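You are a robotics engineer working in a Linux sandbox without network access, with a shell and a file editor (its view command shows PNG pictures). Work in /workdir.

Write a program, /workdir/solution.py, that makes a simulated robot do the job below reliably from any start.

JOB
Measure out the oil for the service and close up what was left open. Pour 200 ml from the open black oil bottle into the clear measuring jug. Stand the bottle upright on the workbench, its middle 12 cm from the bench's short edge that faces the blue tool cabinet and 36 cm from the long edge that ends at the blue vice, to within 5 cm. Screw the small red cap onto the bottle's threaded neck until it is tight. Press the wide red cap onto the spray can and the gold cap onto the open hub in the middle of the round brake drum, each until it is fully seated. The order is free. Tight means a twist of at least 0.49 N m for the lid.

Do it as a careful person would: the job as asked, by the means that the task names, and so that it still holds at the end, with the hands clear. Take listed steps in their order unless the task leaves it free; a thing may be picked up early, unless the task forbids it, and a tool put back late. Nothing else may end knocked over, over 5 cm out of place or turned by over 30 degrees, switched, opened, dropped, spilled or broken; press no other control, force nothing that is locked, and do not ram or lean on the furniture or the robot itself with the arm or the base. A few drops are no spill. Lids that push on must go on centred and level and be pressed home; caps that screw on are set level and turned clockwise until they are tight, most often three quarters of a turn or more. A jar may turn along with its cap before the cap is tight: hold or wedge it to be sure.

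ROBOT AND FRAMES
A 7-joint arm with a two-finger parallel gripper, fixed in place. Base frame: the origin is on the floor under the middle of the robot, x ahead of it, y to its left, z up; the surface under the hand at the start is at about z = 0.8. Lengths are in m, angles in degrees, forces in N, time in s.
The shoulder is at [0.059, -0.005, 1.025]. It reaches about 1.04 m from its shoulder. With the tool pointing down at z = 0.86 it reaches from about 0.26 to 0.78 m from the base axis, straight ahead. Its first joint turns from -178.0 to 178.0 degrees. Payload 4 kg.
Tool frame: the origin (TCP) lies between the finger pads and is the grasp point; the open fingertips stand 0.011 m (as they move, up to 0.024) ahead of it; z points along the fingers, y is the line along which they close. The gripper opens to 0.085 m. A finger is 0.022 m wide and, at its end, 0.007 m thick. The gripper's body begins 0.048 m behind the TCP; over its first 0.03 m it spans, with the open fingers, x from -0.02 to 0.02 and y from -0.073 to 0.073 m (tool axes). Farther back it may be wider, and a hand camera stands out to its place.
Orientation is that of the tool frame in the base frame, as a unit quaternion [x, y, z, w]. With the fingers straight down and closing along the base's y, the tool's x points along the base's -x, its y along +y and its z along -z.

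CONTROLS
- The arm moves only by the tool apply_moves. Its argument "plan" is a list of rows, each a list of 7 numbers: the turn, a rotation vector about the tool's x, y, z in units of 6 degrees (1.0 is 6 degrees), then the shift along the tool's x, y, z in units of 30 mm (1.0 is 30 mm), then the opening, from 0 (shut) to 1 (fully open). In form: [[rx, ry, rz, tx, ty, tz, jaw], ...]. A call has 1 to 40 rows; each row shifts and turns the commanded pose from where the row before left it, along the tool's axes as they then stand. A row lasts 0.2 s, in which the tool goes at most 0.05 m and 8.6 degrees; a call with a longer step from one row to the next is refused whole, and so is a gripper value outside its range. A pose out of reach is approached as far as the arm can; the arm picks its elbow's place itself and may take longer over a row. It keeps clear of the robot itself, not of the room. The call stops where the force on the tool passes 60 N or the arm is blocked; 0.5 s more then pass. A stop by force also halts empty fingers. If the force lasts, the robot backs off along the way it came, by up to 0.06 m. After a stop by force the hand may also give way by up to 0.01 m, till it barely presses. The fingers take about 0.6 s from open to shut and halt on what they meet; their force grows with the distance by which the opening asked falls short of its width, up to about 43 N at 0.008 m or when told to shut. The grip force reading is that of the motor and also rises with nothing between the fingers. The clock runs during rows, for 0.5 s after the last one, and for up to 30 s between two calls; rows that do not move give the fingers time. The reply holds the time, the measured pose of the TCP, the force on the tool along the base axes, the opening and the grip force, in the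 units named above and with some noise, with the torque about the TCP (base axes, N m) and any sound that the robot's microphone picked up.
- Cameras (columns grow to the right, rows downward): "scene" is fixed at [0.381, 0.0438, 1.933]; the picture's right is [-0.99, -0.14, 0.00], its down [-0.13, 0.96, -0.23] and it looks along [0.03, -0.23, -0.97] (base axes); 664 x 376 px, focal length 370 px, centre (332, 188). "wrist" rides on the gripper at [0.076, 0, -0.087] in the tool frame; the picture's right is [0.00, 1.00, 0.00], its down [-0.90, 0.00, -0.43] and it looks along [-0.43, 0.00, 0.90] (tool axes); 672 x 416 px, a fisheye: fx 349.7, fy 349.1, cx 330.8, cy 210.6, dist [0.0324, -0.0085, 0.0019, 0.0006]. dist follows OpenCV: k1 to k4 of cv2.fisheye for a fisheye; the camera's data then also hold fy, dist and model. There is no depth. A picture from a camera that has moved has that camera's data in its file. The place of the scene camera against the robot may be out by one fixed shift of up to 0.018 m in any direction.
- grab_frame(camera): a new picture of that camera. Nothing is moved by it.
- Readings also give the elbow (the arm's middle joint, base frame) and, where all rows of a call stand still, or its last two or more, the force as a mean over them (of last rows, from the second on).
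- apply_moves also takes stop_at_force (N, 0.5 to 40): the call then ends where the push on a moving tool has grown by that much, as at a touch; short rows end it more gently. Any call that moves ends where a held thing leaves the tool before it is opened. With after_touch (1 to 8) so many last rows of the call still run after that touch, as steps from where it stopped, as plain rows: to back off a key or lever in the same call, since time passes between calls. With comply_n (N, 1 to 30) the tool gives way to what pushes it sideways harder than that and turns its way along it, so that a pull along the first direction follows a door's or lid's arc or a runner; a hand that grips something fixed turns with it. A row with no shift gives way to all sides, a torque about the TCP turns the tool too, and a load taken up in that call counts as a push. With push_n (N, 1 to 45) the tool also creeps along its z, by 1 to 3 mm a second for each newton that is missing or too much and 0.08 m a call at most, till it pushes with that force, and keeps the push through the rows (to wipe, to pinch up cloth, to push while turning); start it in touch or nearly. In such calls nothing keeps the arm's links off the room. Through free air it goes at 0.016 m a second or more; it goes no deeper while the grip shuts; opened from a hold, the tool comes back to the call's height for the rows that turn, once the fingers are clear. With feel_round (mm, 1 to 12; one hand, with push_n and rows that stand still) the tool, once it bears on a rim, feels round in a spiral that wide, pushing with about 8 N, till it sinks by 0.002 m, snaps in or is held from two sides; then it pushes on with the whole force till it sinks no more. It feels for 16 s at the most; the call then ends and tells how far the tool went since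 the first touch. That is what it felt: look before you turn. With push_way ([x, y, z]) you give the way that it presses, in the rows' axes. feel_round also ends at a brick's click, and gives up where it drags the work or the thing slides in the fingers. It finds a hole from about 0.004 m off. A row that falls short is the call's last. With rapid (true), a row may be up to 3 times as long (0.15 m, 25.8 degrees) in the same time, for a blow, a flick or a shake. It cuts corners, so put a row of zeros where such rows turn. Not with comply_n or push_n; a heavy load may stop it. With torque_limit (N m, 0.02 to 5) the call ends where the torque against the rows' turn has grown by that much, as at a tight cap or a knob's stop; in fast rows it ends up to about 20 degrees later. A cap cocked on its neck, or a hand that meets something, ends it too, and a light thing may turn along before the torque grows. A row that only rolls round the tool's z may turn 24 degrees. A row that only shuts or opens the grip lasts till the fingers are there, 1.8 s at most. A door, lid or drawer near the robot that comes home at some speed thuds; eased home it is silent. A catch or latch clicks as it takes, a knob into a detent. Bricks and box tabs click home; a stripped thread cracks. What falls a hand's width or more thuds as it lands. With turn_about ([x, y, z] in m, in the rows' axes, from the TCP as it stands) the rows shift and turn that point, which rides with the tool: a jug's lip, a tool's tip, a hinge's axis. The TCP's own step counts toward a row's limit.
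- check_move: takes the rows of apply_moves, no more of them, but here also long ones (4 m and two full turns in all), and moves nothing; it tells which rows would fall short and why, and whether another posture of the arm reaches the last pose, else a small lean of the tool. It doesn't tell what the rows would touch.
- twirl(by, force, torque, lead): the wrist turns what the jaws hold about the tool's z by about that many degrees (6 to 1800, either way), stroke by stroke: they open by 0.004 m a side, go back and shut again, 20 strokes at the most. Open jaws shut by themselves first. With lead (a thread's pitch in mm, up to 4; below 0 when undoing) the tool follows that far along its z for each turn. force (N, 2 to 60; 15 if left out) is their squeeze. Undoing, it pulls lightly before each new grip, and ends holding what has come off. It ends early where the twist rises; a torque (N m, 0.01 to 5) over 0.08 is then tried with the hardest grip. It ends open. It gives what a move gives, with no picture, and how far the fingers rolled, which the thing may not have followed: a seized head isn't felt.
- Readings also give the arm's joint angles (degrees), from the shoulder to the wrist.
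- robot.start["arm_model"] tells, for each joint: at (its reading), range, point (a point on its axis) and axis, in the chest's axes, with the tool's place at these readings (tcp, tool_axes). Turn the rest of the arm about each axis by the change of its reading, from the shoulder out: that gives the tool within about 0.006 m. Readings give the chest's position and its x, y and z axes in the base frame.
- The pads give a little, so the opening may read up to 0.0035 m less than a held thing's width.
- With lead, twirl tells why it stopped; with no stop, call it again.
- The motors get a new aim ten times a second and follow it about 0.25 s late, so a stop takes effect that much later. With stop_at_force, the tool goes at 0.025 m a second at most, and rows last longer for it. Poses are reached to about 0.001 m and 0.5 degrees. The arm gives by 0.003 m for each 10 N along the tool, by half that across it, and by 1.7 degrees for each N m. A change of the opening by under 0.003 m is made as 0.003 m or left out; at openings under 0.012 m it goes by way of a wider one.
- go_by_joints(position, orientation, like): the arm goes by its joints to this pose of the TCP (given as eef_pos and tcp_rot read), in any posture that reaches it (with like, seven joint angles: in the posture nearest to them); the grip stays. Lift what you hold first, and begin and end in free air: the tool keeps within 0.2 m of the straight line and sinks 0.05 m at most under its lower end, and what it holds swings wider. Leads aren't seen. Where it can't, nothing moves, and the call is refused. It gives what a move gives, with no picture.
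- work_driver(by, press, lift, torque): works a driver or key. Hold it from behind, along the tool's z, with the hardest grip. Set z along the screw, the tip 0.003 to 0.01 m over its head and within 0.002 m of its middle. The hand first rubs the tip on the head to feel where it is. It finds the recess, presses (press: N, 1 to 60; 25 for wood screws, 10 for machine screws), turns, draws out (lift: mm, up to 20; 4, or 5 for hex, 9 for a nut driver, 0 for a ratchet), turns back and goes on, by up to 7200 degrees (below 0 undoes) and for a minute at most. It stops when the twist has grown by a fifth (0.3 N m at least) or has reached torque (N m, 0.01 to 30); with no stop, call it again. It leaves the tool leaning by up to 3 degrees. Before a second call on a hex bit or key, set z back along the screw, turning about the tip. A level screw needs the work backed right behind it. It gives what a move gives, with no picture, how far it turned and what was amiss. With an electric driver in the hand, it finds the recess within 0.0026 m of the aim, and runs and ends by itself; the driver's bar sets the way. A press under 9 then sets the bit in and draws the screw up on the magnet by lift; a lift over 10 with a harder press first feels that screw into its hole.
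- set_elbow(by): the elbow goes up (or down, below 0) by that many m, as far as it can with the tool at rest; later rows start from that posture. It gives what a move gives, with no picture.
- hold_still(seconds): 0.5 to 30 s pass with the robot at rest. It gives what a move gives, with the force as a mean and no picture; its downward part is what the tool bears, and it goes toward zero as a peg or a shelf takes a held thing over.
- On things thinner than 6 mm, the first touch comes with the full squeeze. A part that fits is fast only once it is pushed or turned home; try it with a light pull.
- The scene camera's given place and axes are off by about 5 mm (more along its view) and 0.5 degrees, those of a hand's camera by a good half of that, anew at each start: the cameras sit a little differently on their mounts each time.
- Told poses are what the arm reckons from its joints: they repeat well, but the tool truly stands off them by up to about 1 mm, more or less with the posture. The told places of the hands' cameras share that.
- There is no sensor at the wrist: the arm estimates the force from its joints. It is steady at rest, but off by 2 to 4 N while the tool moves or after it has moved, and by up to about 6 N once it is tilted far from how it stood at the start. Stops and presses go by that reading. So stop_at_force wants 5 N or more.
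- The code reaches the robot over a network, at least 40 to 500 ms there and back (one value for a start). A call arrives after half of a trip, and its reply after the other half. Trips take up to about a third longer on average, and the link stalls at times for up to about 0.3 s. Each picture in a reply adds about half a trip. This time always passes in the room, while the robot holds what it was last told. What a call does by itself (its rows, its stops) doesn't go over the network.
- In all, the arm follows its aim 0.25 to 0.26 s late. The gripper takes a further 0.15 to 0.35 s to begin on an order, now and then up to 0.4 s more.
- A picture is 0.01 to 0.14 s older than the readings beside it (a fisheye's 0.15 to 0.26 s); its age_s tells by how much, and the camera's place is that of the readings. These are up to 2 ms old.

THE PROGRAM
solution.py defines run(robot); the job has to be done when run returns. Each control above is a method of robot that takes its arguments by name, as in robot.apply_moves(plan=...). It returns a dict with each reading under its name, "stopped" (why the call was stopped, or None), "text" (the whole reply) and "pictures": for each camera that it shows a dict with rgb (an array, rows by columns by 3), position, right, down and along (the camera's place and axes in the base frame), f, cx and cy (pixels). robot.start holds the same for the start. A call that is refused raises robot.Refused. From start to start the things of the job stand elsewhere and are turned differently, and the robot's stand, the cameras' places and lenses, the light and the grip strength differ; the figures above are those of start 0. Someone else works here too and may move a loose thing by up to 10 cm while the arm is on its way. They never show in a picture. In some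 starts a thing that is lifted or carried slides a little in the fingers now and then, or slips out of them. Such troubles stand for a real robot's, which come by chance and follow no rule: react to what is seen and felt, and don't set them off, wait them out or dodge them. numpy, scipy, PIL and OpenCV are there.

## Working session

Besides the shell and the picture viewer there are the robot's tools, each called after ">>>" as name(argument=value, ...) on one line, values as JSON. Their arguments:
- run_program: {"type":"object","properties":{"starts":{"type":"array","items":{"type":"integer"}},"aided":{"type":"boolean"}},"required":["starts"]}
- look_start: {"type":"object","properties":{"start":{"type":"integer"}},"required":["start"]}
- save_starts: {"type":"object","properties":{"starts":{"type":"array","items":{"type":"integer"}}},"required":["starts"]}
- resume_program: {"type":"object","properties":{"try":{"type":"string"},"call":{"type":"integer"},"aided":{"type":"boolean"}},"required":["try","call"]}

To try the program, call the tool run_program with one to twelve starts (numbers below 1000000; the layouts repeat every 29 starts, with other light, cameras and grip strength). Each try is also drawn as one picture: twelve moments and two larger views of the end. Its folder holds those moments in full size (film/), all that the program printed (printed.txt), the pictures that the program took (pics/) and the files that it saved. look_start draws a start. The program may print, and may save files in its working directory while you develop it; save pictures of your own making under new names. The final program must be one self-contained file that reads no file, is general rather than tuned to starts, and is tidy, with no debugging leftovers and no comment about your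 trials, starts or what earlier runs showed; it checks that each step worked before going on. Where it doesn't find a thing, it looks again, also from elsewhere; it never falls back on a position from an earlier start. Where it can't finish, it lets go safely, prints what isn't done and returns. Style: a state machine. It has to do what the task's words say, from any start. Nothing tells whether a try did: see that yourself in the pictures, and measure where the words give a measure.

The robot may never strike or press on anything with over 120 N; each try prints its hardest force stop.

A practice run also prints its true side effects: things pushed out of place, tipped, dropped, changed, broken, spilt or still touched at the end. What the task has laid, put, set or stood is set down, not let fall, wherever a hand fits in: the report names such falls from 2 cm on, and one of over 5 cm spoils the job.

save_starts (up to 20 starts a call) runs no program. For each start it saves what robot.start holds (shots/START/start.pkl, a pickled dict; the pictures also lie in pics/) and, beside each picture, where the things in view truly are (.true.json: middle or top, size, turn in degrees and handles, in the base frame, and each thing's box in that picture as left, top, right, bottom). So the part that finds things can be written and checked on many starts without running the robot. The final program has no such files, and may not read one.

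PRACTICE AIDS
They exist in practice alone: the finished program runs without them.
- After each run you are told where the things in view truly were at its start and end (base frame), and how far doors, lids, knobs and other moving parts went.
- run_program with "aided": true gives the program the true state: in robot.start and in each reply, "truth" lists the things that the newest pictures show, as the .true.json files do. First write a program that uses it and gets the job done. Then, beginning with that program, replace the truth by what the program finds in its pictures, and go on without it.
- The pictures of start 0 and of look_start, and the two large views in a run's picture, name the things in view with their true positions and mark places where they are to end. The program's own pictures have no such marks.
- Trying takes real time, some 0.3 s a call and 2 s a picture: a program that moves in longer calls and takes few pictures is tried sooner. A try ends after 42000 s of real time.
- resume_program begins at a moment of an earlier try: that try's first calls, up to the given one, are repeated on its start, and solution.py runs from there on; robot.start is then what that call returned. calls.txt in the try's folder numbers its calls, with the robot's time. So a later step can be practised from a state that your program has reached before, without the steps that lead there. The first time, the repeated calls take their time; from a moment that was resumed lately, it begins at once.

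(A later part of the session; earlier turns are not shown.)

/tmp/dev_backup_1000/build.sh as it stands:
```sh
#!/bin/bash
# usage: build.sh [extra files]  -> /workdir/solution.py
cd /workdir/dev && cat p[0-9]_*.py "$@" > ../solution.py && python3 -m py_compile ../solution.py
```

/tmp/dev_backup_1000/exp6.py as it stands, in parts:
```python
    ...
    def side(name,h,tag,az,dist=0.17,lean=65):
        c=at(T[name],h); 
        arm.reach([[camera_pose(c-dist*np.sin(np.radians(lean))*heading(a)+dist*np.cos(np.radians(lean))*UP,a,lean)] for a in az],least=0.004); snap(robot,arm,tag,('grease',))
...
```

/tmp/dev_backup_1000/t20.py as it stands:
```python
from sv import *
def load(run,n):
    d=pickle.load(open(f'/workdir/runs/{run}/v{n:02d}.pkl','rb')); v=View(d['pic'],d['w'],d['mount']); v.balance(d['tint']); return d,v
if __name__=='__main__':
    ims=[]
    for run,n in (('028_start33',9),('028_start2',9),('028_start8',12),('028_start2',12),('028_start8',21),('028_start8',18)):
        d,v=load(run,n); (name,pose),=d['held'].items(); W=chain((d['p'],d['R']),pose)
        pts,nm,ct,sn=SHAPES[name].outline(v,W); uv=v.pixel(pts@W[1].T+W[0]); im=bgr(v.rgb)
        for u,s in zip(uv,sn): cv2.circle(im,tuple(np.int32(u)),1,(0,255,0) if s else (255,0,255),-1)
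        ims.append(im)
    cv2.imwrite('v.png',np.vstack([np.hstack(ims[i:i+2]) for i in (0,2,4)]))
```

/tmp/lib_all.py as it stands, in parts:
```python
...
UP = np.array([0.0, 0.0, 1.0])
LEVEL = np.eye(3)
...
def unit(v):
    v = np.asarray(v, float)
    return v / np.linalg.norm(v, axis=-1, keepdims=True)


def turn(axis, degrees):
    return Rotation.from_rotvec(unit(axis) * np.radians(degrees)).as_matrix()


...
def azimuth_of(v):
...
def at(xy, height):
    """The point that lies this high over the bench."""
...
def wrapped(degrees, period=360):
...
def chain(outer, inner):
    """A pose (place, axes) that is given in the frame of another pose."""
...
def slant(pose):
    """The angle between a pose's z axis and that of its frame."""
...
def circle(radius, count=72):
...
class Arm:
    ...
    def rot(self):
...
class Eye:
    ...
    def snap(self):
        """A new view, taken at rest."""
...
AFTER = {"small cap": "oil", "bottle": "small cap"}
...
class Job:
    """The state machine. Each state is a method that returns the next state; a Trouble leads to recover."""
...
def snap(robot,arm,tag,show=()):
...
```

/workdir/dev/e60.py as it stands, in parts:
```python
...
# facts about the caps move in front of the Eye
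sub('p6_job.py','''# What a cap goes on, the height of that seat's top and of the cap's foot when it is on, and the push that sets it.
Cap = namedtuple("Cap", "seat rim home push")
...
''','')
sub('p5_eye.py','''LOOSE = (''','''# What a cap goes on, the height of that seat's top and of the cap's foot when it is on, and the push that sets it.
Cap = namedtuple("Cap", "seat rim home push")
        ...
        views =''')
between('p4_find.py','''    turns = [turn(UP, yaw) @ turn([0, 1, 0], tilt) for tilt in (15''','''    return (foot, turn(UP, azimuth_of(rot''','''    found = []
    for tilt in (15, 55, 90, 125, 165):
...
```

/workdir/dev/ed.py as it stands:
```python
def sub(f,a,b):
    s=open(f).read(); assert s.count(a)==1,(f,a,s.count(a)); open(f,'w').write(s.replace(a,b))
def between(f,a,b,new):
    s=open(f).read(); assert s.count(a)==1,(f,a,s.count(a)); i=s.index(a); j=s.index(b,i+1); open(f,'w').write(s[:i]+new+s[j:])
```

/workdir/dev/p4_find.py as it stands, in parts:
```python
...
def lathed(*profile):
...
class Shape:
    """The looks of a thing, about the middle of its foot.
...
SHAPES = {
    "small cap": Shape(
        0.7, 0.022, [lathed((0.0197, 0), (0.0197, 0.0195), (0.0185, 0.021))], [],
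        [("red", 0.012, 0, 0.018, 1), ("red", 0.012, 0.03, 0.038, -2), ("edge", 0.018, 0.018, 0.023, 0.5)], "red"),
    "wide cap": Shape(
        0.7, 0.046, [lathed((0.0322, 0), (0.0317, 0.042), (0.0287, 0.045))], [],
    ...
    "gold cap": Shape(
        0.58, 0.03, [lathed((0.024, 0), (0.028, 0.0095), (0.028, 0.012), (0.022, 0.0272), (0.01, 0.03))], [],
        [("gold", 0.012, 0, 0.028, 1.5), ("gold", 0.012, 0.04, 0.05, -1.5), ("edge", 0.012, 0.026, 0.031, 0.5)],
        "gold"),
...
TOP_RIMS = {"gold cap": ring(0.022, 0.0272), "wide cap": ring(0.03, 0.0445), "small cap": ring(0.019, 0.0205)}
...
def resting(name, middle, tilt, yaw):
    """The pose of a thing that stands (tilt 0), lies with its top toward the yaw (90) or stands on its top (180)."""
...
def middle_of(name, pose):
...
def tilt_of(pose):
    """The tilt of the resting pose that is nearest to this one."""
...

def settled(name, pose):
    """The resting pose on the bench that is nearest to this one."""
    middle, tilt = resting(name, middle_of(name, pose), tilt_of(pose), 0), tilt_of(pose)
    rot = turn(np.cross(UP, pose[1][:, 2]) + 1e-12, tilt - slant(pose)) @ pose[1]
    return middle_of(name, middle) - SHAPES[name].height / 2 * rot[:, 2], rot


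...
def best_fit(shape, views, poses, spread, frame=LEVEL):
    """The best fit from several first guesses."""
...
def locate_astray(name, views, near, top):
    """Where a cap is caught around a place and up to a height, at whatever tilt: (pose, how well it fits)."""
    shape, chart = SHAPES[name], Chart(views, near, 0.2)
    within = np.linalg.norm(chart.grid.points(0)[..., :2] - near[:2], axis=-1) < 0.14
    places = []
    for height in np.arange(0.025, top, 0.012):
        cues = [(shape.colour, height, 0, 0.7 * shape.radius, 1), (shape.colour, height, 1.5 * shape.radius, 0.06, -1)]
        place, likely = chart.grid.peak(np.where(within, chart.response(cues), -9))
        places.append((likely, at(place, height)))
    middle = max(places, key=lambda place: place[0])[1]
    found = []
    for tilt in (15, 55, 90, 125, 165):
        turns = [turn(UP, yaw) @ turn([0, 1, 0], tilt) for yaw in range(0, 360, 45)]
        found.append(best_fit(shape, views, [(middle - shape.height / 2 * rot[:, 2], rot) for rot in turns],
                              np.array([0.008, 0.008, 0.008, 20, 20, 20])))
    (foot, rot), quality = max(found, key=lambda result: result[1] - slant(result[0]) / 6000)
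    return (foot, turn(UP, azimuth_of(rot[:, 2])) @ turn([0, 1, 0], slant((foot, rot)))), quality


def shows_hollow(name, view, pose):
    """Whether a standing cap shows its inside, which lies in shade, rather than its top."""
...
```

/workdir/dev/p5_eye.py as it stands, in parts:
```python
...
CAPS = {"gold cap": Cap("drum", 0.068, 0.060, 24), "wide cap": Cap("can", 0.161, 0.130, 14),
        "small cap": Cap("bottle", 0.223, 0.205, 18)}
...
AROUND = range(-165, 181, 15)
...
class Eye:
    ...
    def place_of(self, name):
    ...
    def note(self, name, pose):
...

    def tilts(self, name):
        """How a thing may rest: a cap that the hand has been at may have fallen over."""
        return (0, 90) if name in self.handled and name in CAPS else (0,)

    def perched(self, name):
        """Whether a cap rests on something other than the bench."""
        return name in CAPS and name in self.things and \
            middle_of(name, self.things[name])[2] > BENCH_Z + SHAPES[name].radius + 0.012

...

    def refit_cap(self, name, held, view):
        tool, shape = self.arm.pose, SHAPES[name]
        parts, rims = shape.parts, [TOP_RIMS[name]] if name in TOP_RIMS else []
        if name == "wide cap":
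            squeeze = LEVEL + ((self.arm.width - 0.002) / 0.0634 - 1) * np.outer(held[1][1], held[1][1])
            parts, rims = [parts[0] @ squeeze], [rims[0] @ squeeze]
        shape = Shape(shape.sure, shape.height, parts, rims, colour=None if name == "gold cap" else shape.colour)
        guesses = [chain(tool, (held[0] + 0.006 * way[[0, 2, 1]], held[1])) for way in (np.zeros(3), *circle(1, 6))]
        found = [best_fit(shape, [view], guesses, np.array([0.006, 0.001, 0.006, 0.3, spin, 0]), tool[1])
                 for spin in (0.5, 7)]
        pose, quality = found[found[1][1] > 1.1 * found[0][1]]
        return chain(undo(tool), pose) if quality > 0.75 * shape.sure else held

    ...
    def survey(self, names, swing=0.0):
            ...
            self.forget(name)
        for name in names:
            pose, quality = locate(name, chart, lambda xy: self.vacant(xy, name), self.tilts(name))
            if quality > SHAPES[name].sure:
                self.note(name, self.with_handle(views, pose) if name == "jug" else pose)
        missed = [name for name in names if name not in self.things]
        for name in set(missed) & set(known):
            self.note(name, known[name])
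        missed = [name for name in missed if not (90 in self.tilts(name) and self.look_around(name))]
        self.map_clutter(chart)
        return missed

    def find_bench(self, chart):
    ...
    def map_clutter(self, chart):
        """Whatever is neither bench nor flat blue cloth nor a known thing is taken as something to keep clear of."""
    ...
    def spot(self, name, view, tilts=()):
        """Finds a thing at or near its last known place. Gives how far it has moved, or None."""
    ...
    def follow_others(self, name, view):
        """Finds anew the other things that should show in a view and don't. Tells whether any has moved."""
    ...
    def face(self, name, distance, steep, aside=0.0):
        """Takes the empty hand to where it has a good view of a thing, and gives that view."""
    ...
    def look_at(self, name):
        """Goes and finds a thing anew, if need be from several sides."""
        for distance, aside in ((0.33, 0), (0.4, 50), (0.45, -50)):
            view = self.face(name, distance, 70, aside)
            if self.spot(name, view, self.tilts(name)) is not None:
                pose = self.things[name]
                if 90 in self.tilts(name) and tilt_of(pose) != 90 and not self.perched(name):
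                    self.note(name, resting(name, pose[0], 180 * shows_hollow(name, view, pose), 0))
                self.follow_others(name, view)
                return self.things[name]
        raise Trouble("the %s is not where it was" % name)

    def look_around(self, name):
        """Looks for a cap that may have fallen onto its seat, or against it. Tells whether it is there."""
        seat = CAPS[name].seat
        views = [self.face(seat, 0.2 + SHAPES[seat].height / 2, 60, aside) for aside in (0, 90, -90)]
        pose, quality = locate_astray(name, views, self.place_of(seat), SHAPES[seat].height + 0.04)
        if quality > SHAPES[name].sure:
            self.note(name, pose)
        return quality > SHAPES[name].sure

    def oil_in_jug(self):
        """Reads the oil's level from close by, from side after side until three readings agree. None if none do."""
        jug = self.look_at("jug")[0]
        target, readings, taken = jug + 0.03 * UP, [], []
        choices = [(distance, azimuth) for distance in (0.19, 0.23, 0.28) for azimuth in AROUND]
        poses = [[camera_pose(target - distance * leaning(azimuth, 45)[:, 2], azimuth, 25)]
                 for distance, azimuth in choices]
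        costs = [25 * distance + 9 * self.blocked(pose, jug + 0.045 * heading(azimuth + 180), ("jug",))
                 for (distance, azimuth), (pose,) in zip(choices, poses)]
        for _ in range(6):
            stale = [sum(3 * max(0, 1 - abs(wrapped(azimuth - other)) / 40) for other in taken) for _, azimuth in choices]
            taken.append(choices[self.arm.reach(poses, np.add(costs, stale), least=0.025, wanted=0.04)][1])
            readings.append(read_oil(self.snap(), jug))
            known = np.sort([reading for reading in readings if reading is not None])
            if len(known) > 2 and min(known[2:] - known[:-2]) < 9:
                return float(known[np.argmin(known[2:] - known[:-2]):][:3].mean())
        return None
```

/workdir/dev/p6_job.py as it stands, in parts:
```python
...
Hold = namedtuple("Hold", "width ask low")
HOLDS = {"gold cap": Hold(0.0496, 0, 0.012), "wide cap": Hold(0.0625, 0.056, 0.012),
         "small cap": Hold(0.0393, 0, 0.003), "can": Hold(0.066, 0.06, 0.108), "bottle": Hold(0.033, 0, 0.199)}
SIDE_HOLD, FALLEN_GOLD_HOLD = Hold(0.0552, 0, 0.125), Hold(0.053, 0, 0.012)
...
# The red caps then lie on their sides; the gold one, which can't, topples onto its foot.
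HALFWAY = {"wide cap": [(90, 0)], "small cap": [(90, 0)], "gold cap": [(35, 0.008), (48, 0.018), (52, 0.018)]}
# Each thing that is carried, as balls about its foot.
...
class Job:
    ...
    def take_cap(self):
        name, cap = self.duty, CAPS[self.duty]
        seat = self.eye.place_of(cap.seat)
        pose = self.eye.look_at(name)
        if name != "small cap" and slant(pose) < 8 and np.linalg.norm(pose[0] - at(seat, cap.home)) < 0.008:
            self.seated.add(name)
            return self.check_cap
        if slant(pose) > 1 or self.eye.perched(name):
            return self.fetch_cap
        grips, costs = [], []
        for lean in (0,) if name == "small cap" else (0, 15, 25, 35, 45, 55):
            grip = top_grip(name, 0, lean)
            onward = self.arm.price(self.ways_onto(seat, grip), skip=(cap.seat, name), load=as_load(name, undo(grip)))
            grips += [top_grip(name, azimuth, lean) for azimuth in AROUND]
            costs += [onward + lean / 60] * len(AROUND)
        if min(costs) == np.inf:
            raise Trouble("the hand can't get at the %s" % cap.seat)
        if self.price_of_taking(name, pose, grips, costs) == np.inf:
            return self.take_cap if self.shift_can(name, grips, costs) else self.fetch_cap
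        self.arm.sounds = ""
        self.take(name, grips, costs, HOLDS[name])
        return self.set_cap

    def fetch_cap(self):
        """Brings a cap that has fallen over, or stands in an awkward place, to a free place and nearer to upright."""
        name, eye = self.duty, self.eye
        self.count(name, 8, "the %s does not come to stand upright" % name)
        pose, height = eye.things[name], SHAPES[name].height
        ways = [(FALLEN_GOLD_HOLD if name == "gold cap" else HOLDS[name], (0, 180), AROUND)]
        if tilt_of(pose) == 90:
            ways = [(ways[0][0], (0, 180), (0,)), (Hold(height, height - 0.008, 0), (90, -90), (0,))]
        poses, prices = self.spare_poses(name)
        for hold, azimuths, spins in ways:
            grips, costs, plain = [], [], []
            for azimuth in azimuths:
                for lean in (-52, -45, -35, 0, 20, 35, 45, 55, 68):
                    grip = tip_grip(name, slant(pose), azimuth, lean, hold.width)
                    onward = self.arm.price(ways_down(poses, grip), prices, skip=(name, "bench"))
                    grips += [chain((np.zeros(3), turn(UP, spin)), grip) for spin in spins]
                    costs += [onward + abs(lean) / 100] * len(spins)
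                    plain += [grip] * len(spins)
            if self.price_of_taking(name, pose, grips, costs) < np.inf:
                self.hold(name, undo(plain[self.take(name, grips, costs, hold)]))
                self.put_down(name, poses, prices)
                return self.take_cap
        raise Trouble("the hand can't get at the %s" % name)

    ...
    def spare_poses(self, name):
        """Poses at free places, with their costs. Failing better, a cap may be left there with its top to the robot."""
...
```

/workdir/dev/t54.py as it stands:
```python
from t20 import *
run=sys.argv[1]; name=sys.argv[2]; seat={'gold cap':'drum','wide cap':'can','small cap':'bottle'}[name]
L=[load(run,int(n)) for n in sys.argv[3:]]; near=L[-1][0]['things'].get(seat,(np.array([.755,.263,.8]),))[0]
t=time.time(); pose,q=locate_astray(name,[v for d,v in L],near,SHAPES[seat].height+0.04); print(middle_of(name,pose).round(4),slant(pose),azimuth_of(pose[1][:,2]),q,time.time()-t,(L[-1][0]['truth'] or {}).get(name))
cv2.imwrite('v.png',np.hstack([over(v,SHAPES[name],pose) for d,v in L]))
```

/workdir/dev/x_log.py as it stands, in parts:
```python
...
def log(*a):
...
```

View /workdir/dev/v.png

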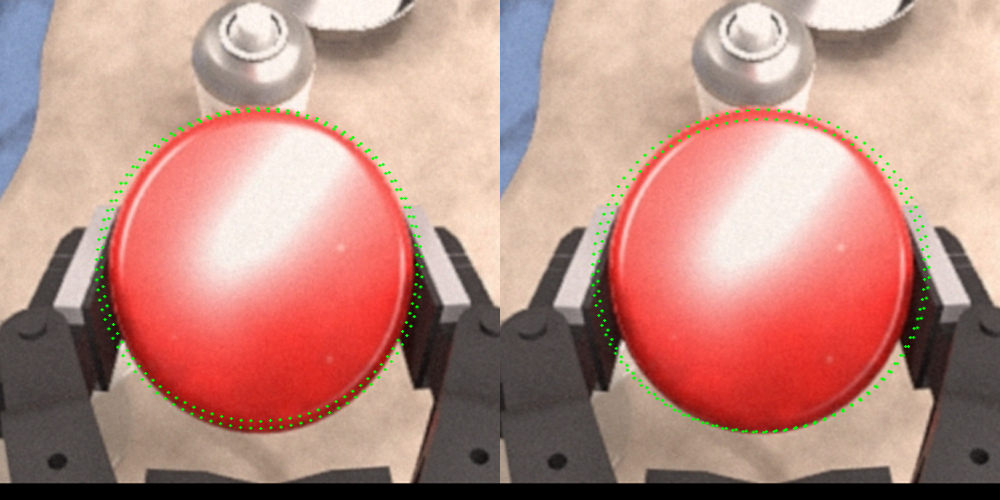

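```bash
cd /workdir/dev; python3 - <<'EOF'
from ed import *
sub('p4_find.py','''        0.58, 0.03, [lathed((0.024, 0), (0.028, 0.0095), (0.028, 0.012), (0.022, 0.0272), (0.01, 0.03))], [],
''','''        0.58, 0.03, [lathed((0.0232, 0), (0.0232, 0.008)), lathed((0.028, 0.008), (0.028, 0.0093)),
                     lathed((0.0258, 0.0093), (0.0229, 0.0259), (0.0133, 0.0296))], [],
''')
EOF
cat > t58.py <<'EOF'
from t20 import *
import re
class A: pass
def refit(d,v,bulge,top):
    name='wide cap'; held=d['held'][name]; tool=(d['p'],d['R']); shape=SHAPES[name]; v.free[:]=1
    s=(d['w']-0.002)/0.0634-1; y=held[1][1]; x=unit(np.cross(y,UP))
    M=LEVEL+s*np.outer(y,y)-bulge*s*np.outer(x,x)
    S=Shape(shape.sure,shape.height,[shape.parts[0]@M],[TOP_RIMS[name]@M] if top else [],colour='red')
    guesses=[chain(tool,(held[0]+0.006*way[[0,2,1]],held[1])) for way in (np.zeros(3),*circle(1,6))]
    return [best_fit(S,[v],guesses,np.array([0.006,0.001,0.006,0.3,spin,0]),tool[1]) for spin in (0.5,7)]
for f in sorted(glob.glob('/workdir/runs/0[234]*/log.txt')):
    run=f.split('/')[-2]
    for l in open(f):
        m=re.search(r'v(\d+) (refit) wide cap.*err',l)
        if not m or not os.path.exists(f'/workdir/runs/{run}/v{int(m[1]):02d}.pkl'): continue
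        d,v=load(run,int(m[1])); t=d['truth']['wide cap']; c=np.array(t['centre'])
        s='%s:%s w %.4f lean %.0f true %d |'%(run,m[1],d['w'],180-slant(d['held']['wide cap']),t['tilt'])
        for bulge in (0,0.5,1):
            F=refit(d,v,bulge,True); s+=' q %.2f %.2f sl %.0f'%(F[0][1],F[1][1],slant(F[1][0]))+str((1e3*(middle_of('wide cap',F[0][0])-c)).round(0).astype(int))+'|'
        print(s)
EOF
OMP_NUM_THREADS=1 python3 t58.py
```

```text
029_start0:13 w 0.0601 lean 15 true 0 | q 0.85 0.88 sl 3[ 0 -2  1]| q 0.81 0.80 sl 3[-1 -2 -2]| q 0.67 0.69 sl 4[-1 -3 -4]|
029_start1:13 w 0.0605 lean 25 true 0 | q 0.82 0.82 sl 2[ 0 -1  1]| q 0.75 0.74 sl 4[ 0  0 -2]| q 0.65 0.72 sl 8[-1  1 -5]|
029_start12:14 w 0.0608 lean 25 true 0 | q 0.83 0.83 sl 2[ 0 -1  1]| q 0.74 0.76 sl 4[-1 -1 -2]| q 0.62 0.76 sl 8[-1  0 -3]|
029_start9:20 w 0.0604 lean 25 true 0 | q 0.88 0.88 sl 1[-2 -1 -1]| q 0.79 0.80 sl 7[-3  0 -3]| q 0.69 0.77 sl 8[-3  0 -5]|
035_start15:16 w 0.0605 lean 45 true 0 | q 0.89 0.95 sl 7[-2 -1 -1]| q 0.81 0.94 sl 11[-1 -1 -4]| q 0.68 0.78 sl 14[-1  0 -8]|
035_start21:16 w 0.0612 lean 15 true 0 | q 0.86 0.88 sl 3[0 0 2]| q 0.84 0.84 sl 1[0 0 0]| q 0.74 0.75 sl 3[-1  3 -2]|
035_start4:13 w 0.0605 lean 15 true 0 | q 0.87 0.87 sl 3[ 1 -1  0]| q 0.80 0.80 sl 2[ 1  0 -1]| q 0.68 0.70 sl 4[-2  0 -5]|
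035_start8:17 w 0.0601 lean 45 true 0 | q 0.85 0.89 sl 5[ 0 -1  1]| q 0.72 0.85 sl 10[-1 -1 -1]| q 0.65 0.73 sl 11[ 0  0 -6]|
036_start12:13 w 0.0605 lean 25 true 0 | q 0.82 0.77 sl 2[ 0 -1  0]| q 0.73 0.74 sl 5[-1 -1 -2]| q 0.62 0.73 sl 9[-3 -1 -5]|
036_start21:16 w 0.0612 lean 15 true 0 | q 0.86 0.87 sl 3[ 0 -1  2]| q 0.82 0.82 sl 3[ 0 -1  0]| q 0.70 0.74 sl 2[-1  1 -2]|
036_start23:17 w 0.0604 lean 25 true 0 | q 0.90 0.91 sl 2[0 0 0]| q 0.79 0.79 sl 1[-1 -1 -2]| q 0.70 0.77 sl 9[-2  0 -5]|
036_start26:13 w 0.0600 lean 35 true 0 | q 0.80 0.82 sl 13[1 1 2]| q 0.75 0.82 sl 13[ 1  1 -2]| q 0.66 0.74 sl 18[ 0  1 -4]|
036_start5:41 w 0.0595 lean 25 true 3 | q 0.84 0.84 sl 1[2 1 2]| q 0.70 0.73 sl 7[ 1  0 -2]| q 0.61 0.73 sl 11[ 2 -2 -6]|
036_start8:50 w 0.0603 lean 35 true 0 | q 0.81 0.81 sl 9[ 1 -1  1]| q 0.76 0.88 sl 13[ 1 -1 -2]| q 0.65 0.81 sl 15[ 0 -1 -5]|
038_start1:13 w 0.0601 lean 25 true 0 | q 0.83 0.82 sl 2[-1 -1  2]| q 0.73 0.75 sl 6[-1  1 -2]| q 0.63 0.73 sl 10[-1  0 -4]|
038_start13:13 w 0.0608 lean 35 true 0 | q 0.78 0.82 sl 11[-1  0  1]| q 0.74 0.84 sl 12[-1 -1 -3]| q 0.67 0.77 sl 17[-2 -1 -5]|
038_start18:13 w 0.0607 lean 15 true 0 | q 0.93 0.97 sl 3[-1 -1  1]| q 0.91 0.92 sl 3[-3  0 -2]| q 0.79 0.80 sl 3[-3  0 -4]|
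038_start27:17 w 0.0595 lean 35 true 0 | q 0.83 0.88 sl 10[ 0 -1  1]| q 0.73 0.89 sl 16[ 0 -1 -1]| q 0.62 0.80 sl 21[ 0  0 -6]|
038_start7:13 w 0.0608 lean 25 true 0 | q 0.81 0.82 sl 2[ 0 -1  0]| q 0.76 0.75 sl 2[-1 -1 -2]| q 0.70 0.69 sl 9[-2 -2 -4]|
038_start9:16 w 0.0604 lean 25 true 0 | q 0.85 0.85 sl 1[-2  0  0]| q 0.79 0.81 sl 1[-3  0 -2]| q 0.70 0.76 sl 8[-3  1 -4]|
042_start2:22 w 0.0595 lean 15 true 0 | q 0.91 0.92 sl 3[0 0 1]| q 0.79 0.79 sl 2[-2  1 -2]| q 0.67 0.74 sl 7[ 3 -1  2]|
042_start2:117 w 0.0600 lean 15 true 0 | q 0.81 0.85 sl 3[ 1 -1  1]| q 0.78 0.78 sl 2[ 0  0 -2]| q 0.71 0.70 sl 2[-1  0 -4]|
042_start2:132 w 0.0595 lean 45 true 4 | q 0.80 0.89 sl 23[-1  0  1]| q 0.69 0.71 sl 13[-1  0 -2]| q 0.61 0.68 sl 15[ 0  0 -6]|
042_start2:133 w 0.0648 lean 22 true 17 | q 0.84 0.84 sl 2[ 3 -1  2]| q 0.85 0.85 sl 1[ 3 -1  2]| q 0.85 0.85 sl 0[ 3 -1  2]|
042_start2:142 w 0.0600 lean 15 true 0 | q 0.91 0.91 sl 3[ 0 -1  0]| q 0.80 0.81 sl 2[-1 -1 -2]| q 0.71 0.75 sl 5[-2  0 -5]|
042_start8:09 w 0.0601 lean 45 true 1 | q 0.81 0.88 sl 7[ 1 -1  1]| q 0.71 0.82 sl 11[ 1 -1 -2]| q 0.64 0.76 sl 28[ 1 -1 -5]|
```

```bash
cd /workdir/dev; cat > e61.py <<'EOF'
from ed import *
sub('p5_eye.py','''        pose, quality = found[found[1][1] > 1.1 * found[0][1]]
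''','''        end_on = (180 - slant(held)) / 300
        pose, quality = found[found[1][1] > (1.1 + end_on) * found[0][1]]
''')
sub('p5_eye.py','''    def refit_cap(self, name, held, view):
''','''    def refit_cap(self, name, held, view):
        """Fits a cap between the fingers. The more it is seen end-on, the clearer a tilt has to show to be believed."""
''')
between('p5_eye.py','''    def tilts(self, name):''','''    def perched''','''    def may_have_fallen(self, name):
        return name in CAPS and name in self.handled

    def tilts(self, name):
        """How a thing may rest, apart from upside down: a red cap that has fallen may lie on its side."""
        return (0, 90) if self.may_have_fallen(name) and name != "gold cap" else (0,)

''')
sub('p5_eye.py','''        missed = [name for name in missed if not (90 in self.tilts(name) and self.look_around(name))]
        self.map_clutter(chart)
        return missed
''','''        astray = [name for name in missed if self.may_have_fallen(name) and self.look_around(name)]
        self.map_clutter(chart)
        return [name for name in missed if not any(name in (cap, CAPS[cap].seat) for cap in astray)]
''')
between('p5_eye.py','''                if 90 in self.tilts(name) and tilt_of(pose) != 90''','''                self.follow_others(name, view)
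                return self.things''','''                if self.may_have_fallen(name) and tilt_of(pose) != 90 and not self.perched(name):
                    self.note(name, resting(name, middle_of(name, pose), 180 * shows_hollow(name, view, pose), 0))
                    self.spot(name, view)
''')
between('p5_eye.py','''        seat = CAPS[name].seat
        views =''','''    def oil_in_jug''','''        seat = CAPS[name].seat
        views = [self.face(seat, 0.2 + SHAPES[seat].height / 2, 60, aside) for aside in (0, 90, -90)]
        pose, quality = locate_astray(name, views, self.place_of(seat), SHAPES[seat].height + 0.04)
        if quality > SHAPES[name].sure:
            self.note(name, pose)
            if self.on_seat(name):
                self.note(name, (at(middle_of(name, pose), CAPS[name].home), LEVEL))
        return quality > SHAPES[name].sure

    def on_seat(self, name):
        """Whether a cap sits level and centred on its seat."""
        pose, home = self.things[name], (at(self.place_of(CAPS[name].seat), CAPS[name].home), LEVEL)
        return is_level(pose) and np.linalg.norm(middle_of(name, pose) - middle_of(name, home)) < 0.008

''')
sub('p4_find.py','''def settled(name, pose):''','''def is_level(pose):
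    """Whether a thing stands about level, either way up."""
    return abs(wrapped(slant(pose), 180)) < 12


def settled(name, pose):''')
between('p4_find.py','''    middle = max(places, key=lambda place: place[0])[1]''','''    return (foot, turn(UP, azimuth_of(rot''','''
    def turned(middle, turns, share):
        poses = [(middle - shape.height / 2 * rot[:, 2], rot) for rot in turns]
        return best_fit(shape, views, poses, share * np.array([0.008, 0.008, 0.008, 20, 20, 20]))

    turns = [turn(UP, yaw) @ turn([0, 1, 0], tilt) for tilt in (10, 50, 90, 130, 170) for yaw in range(0, 360, 45)]
    pose, quality = turned(max(places, key=lambda place: place[0])[1], turns, 1)
    for share in (1, 0.4):
        found = [turned(middle_of(name, pose), [pose[1] @ turn([0, 1, 0], flip)], share) for flip in (0, 180)]
        pose, quality = max(found + [(pose, quality)], key=lambda result: result[1] - slant(result[0]) / 6000)
''')
sub('p4_find.py','''    return (foot, turn(UP, azimuth_of(rot[:, 2])) @ turn([0, 1, 0], slant((foot, rot)))), quality''',
'''    return (pose[0], turn(UP, azimuth_of(pose[1][:, 2])) @ turn([0, 1, 0], slant(pose))), quality''')
sub('p6_job.py','''        if name != "small cap" and slant(pose) < 8 and np.linalg.norm(pose[0] - at(seat, cap.home)) < 0.008:''',
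'''        if name != "small cap" and self.eye.on_seat(name):''')
between('p6_job.py','''        ways = [(FALLEN_GOLD_HOLD if''','''        poses, prices = self.spare_poses(name)
        for hold''','''        ways = [(FALLEN_GOLD_HOLD if name == "gold cap" else HOLDS[name], (0, 180), AROUND if is_level(pose) else (0,))]
        if tilt_of(pose) == 90 and not eye.perched(name):
            ways.append((Hold(height, height - 0.008, 0), (90, -90), (0,)))
''')
sub('p6_job.py','''[(35, 0.008), (48, 0.018), (52, 0.018)]''','''[(44, 0.018), (48, 0.018), (52, 0.018)]''')
EOF
python3 e61.py && ./build.sh && export OMP_NUM_THREADS=1 && for s in "10 11 12 13" "12 13 14" "11 13 15"; do python3 t54.py 041_start306 'gold cap' $s; done
for s in "17 18 19" "33 34 35" "63 64 65" "92 93 94" "110 111 112" "124 125 126"; do python3 t54.py 042_start2 'gold cap' $s| cut -c1-170; done
for s in "30 31 32" "60 61 62"; do python3 t54.py 042_start2 'wide cap' $s| cut -c1-170; done
for s in "17 18 19" "39 40 41"; do python3 t54.py 042_start8 'wide cap' $s| cut -c1-170; done
for s in "27 28 29" "43 44 45"; do python3 t54.py 042_start6 'small cap' $s| cut -c1-170; done;  cut -c1-200 ../runs/042_start6/log.txt | tail -22
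```

```text
[0.755  0.256  0.8879] 85.2329004057945 -95.16421942356773 0.6435504091140705 0.3965945243835449 None
[0.7547 0.2552 0.887 ] 87.2817164635387 -91.02788355850996 0.6820432710324025 0.3979158401489258 None
[0.7564 0.2537 0.8848] 80.70312985308945 -91.41699819351712 0.634405456289543 0.36211252212524414 None
[ 0.5902 -0.5631  0.884 ] 54.87735754509305 -85.92470989641349 0.8022541485496475 0.7454226016998291 {'name': 'grease cap', 'centre': [0.59, -0.562, 0.884], 'size': [0.05
[ 0.5902 -0.5626  0.8834] 57.891519075437046 -86.32402485696822 0.7804384043876315 0.7431249618530273 {'name': 'grease cap', 'centre': [0.59, -0.562, 0.884], 'size': [0.0
[ 0.5896 -0.5586  0.8757] 1.8170535493577293 -15.988309297140056 0.967586634314583 0.7316756248474121 {'name': 'grease cap', 'centre': [0.59, -0.558, 0.876], 'size': [0.0
[ 0.5897 -0.5585  0.876 ] 1.571720100425178 3.0931616042074 0.9956065831628317 0.71262526512146 {'name': 'grease cap', 'centre': [0.59, -0.558, 0.876], 'size': [0.056, 0.
[ 0.5868 -0.5559  0.8748] 44.61000033970865 134.74990813266518 0.7867430285233172 0.7159111499786377 {'name': 'grease cap', 'centre': [0.59, -0.558, 0.876], 'size': [0.05
[ 0.5896 -0.5585  0.8759] 1.5961971991319424 47.41328971148354 0.9891691137737363 0.6985683441162109 {'name': 'grease cap', 'centre': [0.59, -0.558, 0.876], 'size': [0.05
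[ 0.785  -0.0906  0.9546] 1.1382253355425722 -119.83758667911488 1.3092469432340195 0.7302572727203369 {'name': 'lid', 'centre': [0.785, -0.09, 0.954], 'size': [0.066, 0.
[ 0.7851 -0.0906  0.9544] 0.6107617799864531 -127.41782272118897 1.3277753806311294 0.7158122062683105 {'name': 'lid', 'centre': [0.785, -0.09, 0.954], 'size': [0.066, 0.
[0.642  0.6293 0.9526] 30.276409922108353 -52.666050031608705 1.3438301294473076 0.8341310024261475 {'name': 'lid', 'centre': [0.641, 0.63, 0.952], 'size': [0.066, 0.066,
[0.6396 0.6271 0.9644] 125.62327647677228 73.54882945073217 0.91351680935962 0.8612914085388184 {'name': 'lid', 'centre': [0.641, 0.63, 0.952], 'size': [0.066, 0.066, 0.0
[0.2612 0.0745 1.0165] 0.6968879322303162 -60.200614510038996 1.0805926445307183 0.49880480766296387 {'name': 'lid', 'centre': [0.261, 0.075, 1.018], 'size': [0.04, 0.04,
[0.2611 0.0746 1.0163] 0.6645611885745449 -43.416235827346824 1.0796522911458046 0.5128951072692871 {'name': 'lid', 'centre': [0.261, 0.075, 1.018], 'size': [0.04, 0.04, 
 569.5 #277 take_cap gold cap (real 533)
 573.8   v60 spot gold cap moved 62.8 q [0.05 1.02 1.01 0.2  0.4 ] tilt 0 err [ 3.4 -1.4] true tilt 180
 573.8   v60 HOLLOW gold cap True true tilt 180
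 573.8 #280 fetch_cap gold cap (real 537)
 579.6   v61 spot gold cap moved 4.0 q [1.19 1.19 0.14 0.11 0.19] tilt 180 err [-0.3  0.2] true tilt 180
 587.6      take ['gold cap'] -> 412 w 0.0561 30.8 z 0.8783 lean 68
 587.6 #287 put_down gold cap (real 550)
 607.3 #293 take_cap gold cap (real 572)
 616.8   v62 spot gold cap moved 19.5 q [1.   1.   0.67 0.19 0.22] tilt 0 err [-0.5  0.9] true tilt 0
 616.8   v62 HOLLOW gold cap False true tilt 0
 622.0   v63 spot gold cap moved 1.1 q [1.04 1.04 0.22 0.13 0.2 ] tilt 0 err [-0.  -0.1] true tilt 0
 629.9      take ['gold cap'] -> 54 w 0.0495 29.7 z 0.8865 lean 25
 629.9 #303 set_cap gold cap (real 592)
 634.2   v64 refit gold cap [-0.9  0.6  1. ] 0.8 w 0.0495 err [0.4 1.1 1.7] tilt 0 model 0.6
 634.2   v64 spot drum moved 1.0 q [0.84 0.84 0.15 0.04 0.05] tilt 0 err [-1.2 -0.4] true tilt 0
 638.9    #310 apply_moves {'push_n': 24} [0.8022, -0.2086, 0.893] F [-1.4, -0.7, 23.5] w 0.0495 heard: snap
 645.7    SHORT [ -4.8   0.1 -24.7] 1.7 [-9.8, 54.3, 1.2, 43.7, 15.1, 61.3, -39.1] 3, -39.1]|elbow: [0.3959, -0.0629, 1.2699]|joints allow a turn about the tool's z of: [150.0, -230.0]|chest position:
 647.5 #313 check_cap gold cap (real 613)
 651.8   v65 spot gold cap moved 1.3 q [1.   0.25 0.31 0.32 0.37] tilt 0 err [-2.5 -0.2] true tilt 0
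 651.8 #316 choose gold cap (real 617)
 651.8 #316 finish gold cap (real 617)
 653.7 end: calls 317 real 618 s todo [] failures {'gold cap': 1}
```

```bash
cd /workdir/dev; cat > e62.py <<'EOF'
from ed import *
between('p4_find.py','''
    def turned(middle, turns, share):''','''    return (pose[0], turn(UP, azimuth_of(pose[1]''','''    middle, found = max(places, key=lambda place: place[0])[1], []
    for share in (1, 1, 0.5):
        for tilt in (10, 50, 90, 130, 170):
            turns = [turn(UP, yaw) @ turn([0, 1, 0], tilt) for yaw in range(0, 360, 45)]
            poses = [(middle - shape.height / 2 * rot[:, 2], rot) for rot in turns]
            found.append(best_fit(shape, views, poses, np.repeat([0.008 * share, 20], 3)))
        pose, quality = max(found, key=lambda result: result[1] - slant(result[0]) / 6000)
        middle = middle_of(name, pose)
''')
EOF
python3 e62.py && export OMP_NUM_THREADS=1 && python3 t54.py 042_start2 'gold cap' 110 111 112 | cut -c1-170;  python3 t54.py 042_start8 'wide cap' 39 40 41 | cut -c1-170
cat >> exp16.py <<'EOF'
def _let_go(self,_f=Job.let_go):
    if sys._getframe(1).f_code.co_name=='put_down':
        self.eye.snap(); log('  v%02d BEFORE RELEASE'%_N[0],(_TRUTH[0] or {}).get('gold cap'),'model',middle_of('gold cap',chain(self.arm.pose,self.eye.held['gold cap'])).round(4),slant(chain(self.arm.pose,self.eye.held['gold cap'])).__round__(1),'lean %.0f'%(180-slant(self.arm.pose)),'camera up' if self.arm.rot[2,0]>0 else 'camera down')
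        _f(self); self.eye.snap(); log('  v%02d AFTER RELEASE'%_N[0],(_TRUTH[0] or {}).get('gold cap'))
    else: _f(self)
Job.let_go=_let_go
EOF
cat > x_plans.py <<'EOF'
PLANS={0:{'gold cap':['invert','invert','invert']},
       8:{'wide cap':[(0.01,0.01)],'gold cap':['invert',(0.055,0.01)]}}
EOF
./build.sh x_log.py x_plans.py exp16.py && echo ok
```

```text
[ 0.5895 -0.5583  0.876 ] 1.2822677860961387 27.667534450135804 0.9950522177112794 1.7611439228057861 {'name': 'grease cap', 'centre': [0.59, -0.558, 0.876], 'size': [0.0
[0.6418 0.6288 0.9527] 30.080962869995414 -55.82145586530998 1.3412846275834953 1.8785030841827393 {'name': 'lid', 'centre': [0.641, 0.63, 0.952], 'size': [0.066, 0.066, 
ok
```

>>> run_program(starts=[0,8], aided=true)

```text
start 0: the program ran to its end; ended at 564 s after 295 calls; force stops 0; side effects: none; picture: runs/043_start0/film.png
truly, at the start (base frame, m): motor oil bottle middle [0.397, 0.014, 0.911], turned 45.0 degrees; measuring jug middle [0.591, -0.133, 0.872], turned -31.0 degrees; workbench top top [0.552, -0.226, 0.8], turned 135.0 degrees; penetrating oil can middle [0.61, -0.374, 0.881], turned 79.0 degrees; brake drum middle [0.433, -0.663, 0.834], turned 7.0 degrees; spark plug middle [0.361, -0.332, 0.843], turned 149.0 degrees; mower cylinder head middle [0.361, -0.332, 0.818], turned 149.0 degrees; lid middle [0.24, -0.368, 0.811], turned 135.0 degrees
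truly, at the end (base frame, m): motor oil bottle middle [0.397, 0.014, 0.911], turned 45.0 degrees; measuring jug middle [0.591, -0.133, 0.872], turned -31.0 degrees; workbench top top [0.552, -0.226, 0.8], turned 135.0 degrees; penetrating oil can middle [0.61, -0.374, 0.881], turned 79.0 degrees; brake drum middle [0.433, -0.663, 0.834], turned 7.0 degrees; grease cap middle [0.433, -0.663, 0.875], turned -162.0 degrees; wheel nut middle [0.394, -0.632, 0.856], turned 7.0 degrees; wheel nut middle [0.464, -0.623, 0.856], turned 7.0 degrees; wheel nut middle [0.402, -0.702, 0.856], turned 7.0 degrees; wheel nut middle [0.473, -0.694, 0.856], turned 7.0 degrees; lid middle [0.559, -0.474, 0.823], turned 135.0 degrees; spark plug middle [0.361, -0.332, 0.843], turned 149.0 degrees; first side latch middle [0.585, -0.661, 0.835], turned to 55.0 degrees (shut 0.0, open 80.0); lid middle [0.24, -0.368, 0.811], turned 135.0 degrees; mower cylinder head middle [0.361, -0.332, 0.818], turned 149.0 degrees; quarter drive deep socket middle [0.69, -0.652, 0.833], turned 135.0 degrees
truly, parts that move: vice jaw slides from 0 (shut) to 80 (open) mm: -0 at the start, -0 to -0 on the way, -0 at the end; first side latch turns from 0 (shut) to 80 (open) degrees: 55 at the start, 55 to 55 on the way, 55 at the end; vice screw bar turns from 0 (shut) to 200 (open) degrees: -0 at the start, -0 to -0 on the way, -0 at the end; second front latch turns from 0 (shut) to 80 (open) degrees: 55 at the start, 55 to 55 on the way, 55 at the end
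set_cap: dropped on purpose
set_cap: dropped on purpose
set_cap: dropped on purpose

start 8: the program ran to its end; ended at 1035 s after 669 calls; force stops 0; side effects: brake drum/cap tipped; picture: runs/043_start8/film.png
truly, at the start (base frame, m): motor oil bottle middle [0.49, 0.583, 0.911], turned -177.0 degrees; measuring jug middle [0.388, 0.72, 0.872], turned 0.0 degrees; workbench top top [0.55, 0.63, 0.8], turned 180.0 degrees; penetrating oil can middle [0.628, 0.647, 0.881], turned -68.0 degrees; brake drum middle [0.768, 0.206, 0.834], turned -39.0 degrees; vice jaw middle [0.24, 0.2, 0.87], slid to -0.0 (shut 0.0, open 0.08); vice screw bar middle [0.165, 0.2, 0.846], turned to -0.0 degrees (shut 0.0, open 200.0); grease cap middle [0.53, 0.19, 0.815], turned 180.0 degrees; lid middle [0.43, 0.31, 0.811], turned 180.0 degrees
truly, at the end (base frame, m): motor oil bottle middle [0.49, 0.583, 0.911], turned -177.0 degrees; measuring jug middle [0.388, 0.72, 0.872], turned 0.0 degrees; workbench top top [0.55, 0.63, 0.8], turned 180.0 degrees; penetrating oil can middle [0.628, 0.647, 0.881], turned -68.0 degrees; brake drum middle [0.768, 0.206, 0.834], turned -39.0 degrees; lid middle [0.645, 0.631, 0.953], turned -149.0 degrees; mower cylinder head middle [0.49, 0.42, 0.818], turned -166.0 degrees; thick extension bar middle [0.822, 0.572, 0.807], turned -168.0 degrees; lid middle [0.43, 0.31, 0.811], turned 180.0 degrees; wheel nut middle [0.763, 0.255, 0.856], turned -39.0 degrees; steel parts dish middle [0.72, 0.78, 0.821], turned 180.0 degrees; wheel nut middle [0.718, 0.201, 0.856], turned -39.0 degrees; first side latch middle [0.881, 0.346, 0.835], turned to 55.0 degrees (shut 0.0, open 80.0); quarter drive deep socket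 middle [0.948, 0.502, 0.833], turned 0.0 degrees; three-eighths drive socket middle [0.932, 0.616, 0.825], turned 51.0 degrees; three-eighths drive socket middle [0.938, 0.593, 0.825], turned 169.0 degrees
truly, parts that move: vice jaw slides from 0 (shut) to 80 (open) mm: -0 at the start, -0 to -0 on the way, -0 at the end; vice screw bar turns from 0 (shut) to 200 (open) degrees: -0 at the start, -0 to -0 on the way, -0 at the end; first side latch turns from 0 (shut) to 80 (open) degrees: 55 at the start, 55 to 55 on the way, 55 at the end; second front latch turns from 0 (shut) to 80 (open) degrees: 55 at the start, 55 to 55 on the way, 55 at the end
set_cap: dropped on purpose
take_cap: a move fell short: stopped in row 4: the held thing left the tool; the commanded pose is now the measured one
fetch_cap: the hand can't get at the wide cap
set_cap: dropped on purpose
fetch_cap: the hand can't get at the wide cap
fetch_cap: the hand can't get at the wide cap
fetch_cap: a move fell short: stopped in row 4: the held thing left the tool; the commanded pose is now the measured one
fetch_cap: the hand can't get at the wide cap
fetch_cap: a move fell short: stopped in row 4: the held thing left the tool; the commanded pose is now the measured one
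fetch_cap: the hand can't get at the wide cap
fetch_cap: a move fell short: stopped in row 4: the held thing left the tool; the commanded pose is now the measured one
fetch_cap: the hand can't get at the wide cap
take_cap: the fingers don't hold the gold cap
Not done: the wide cap is not pressed home on the spray can
Not done: the gold cap is not pressed home on the hub
```

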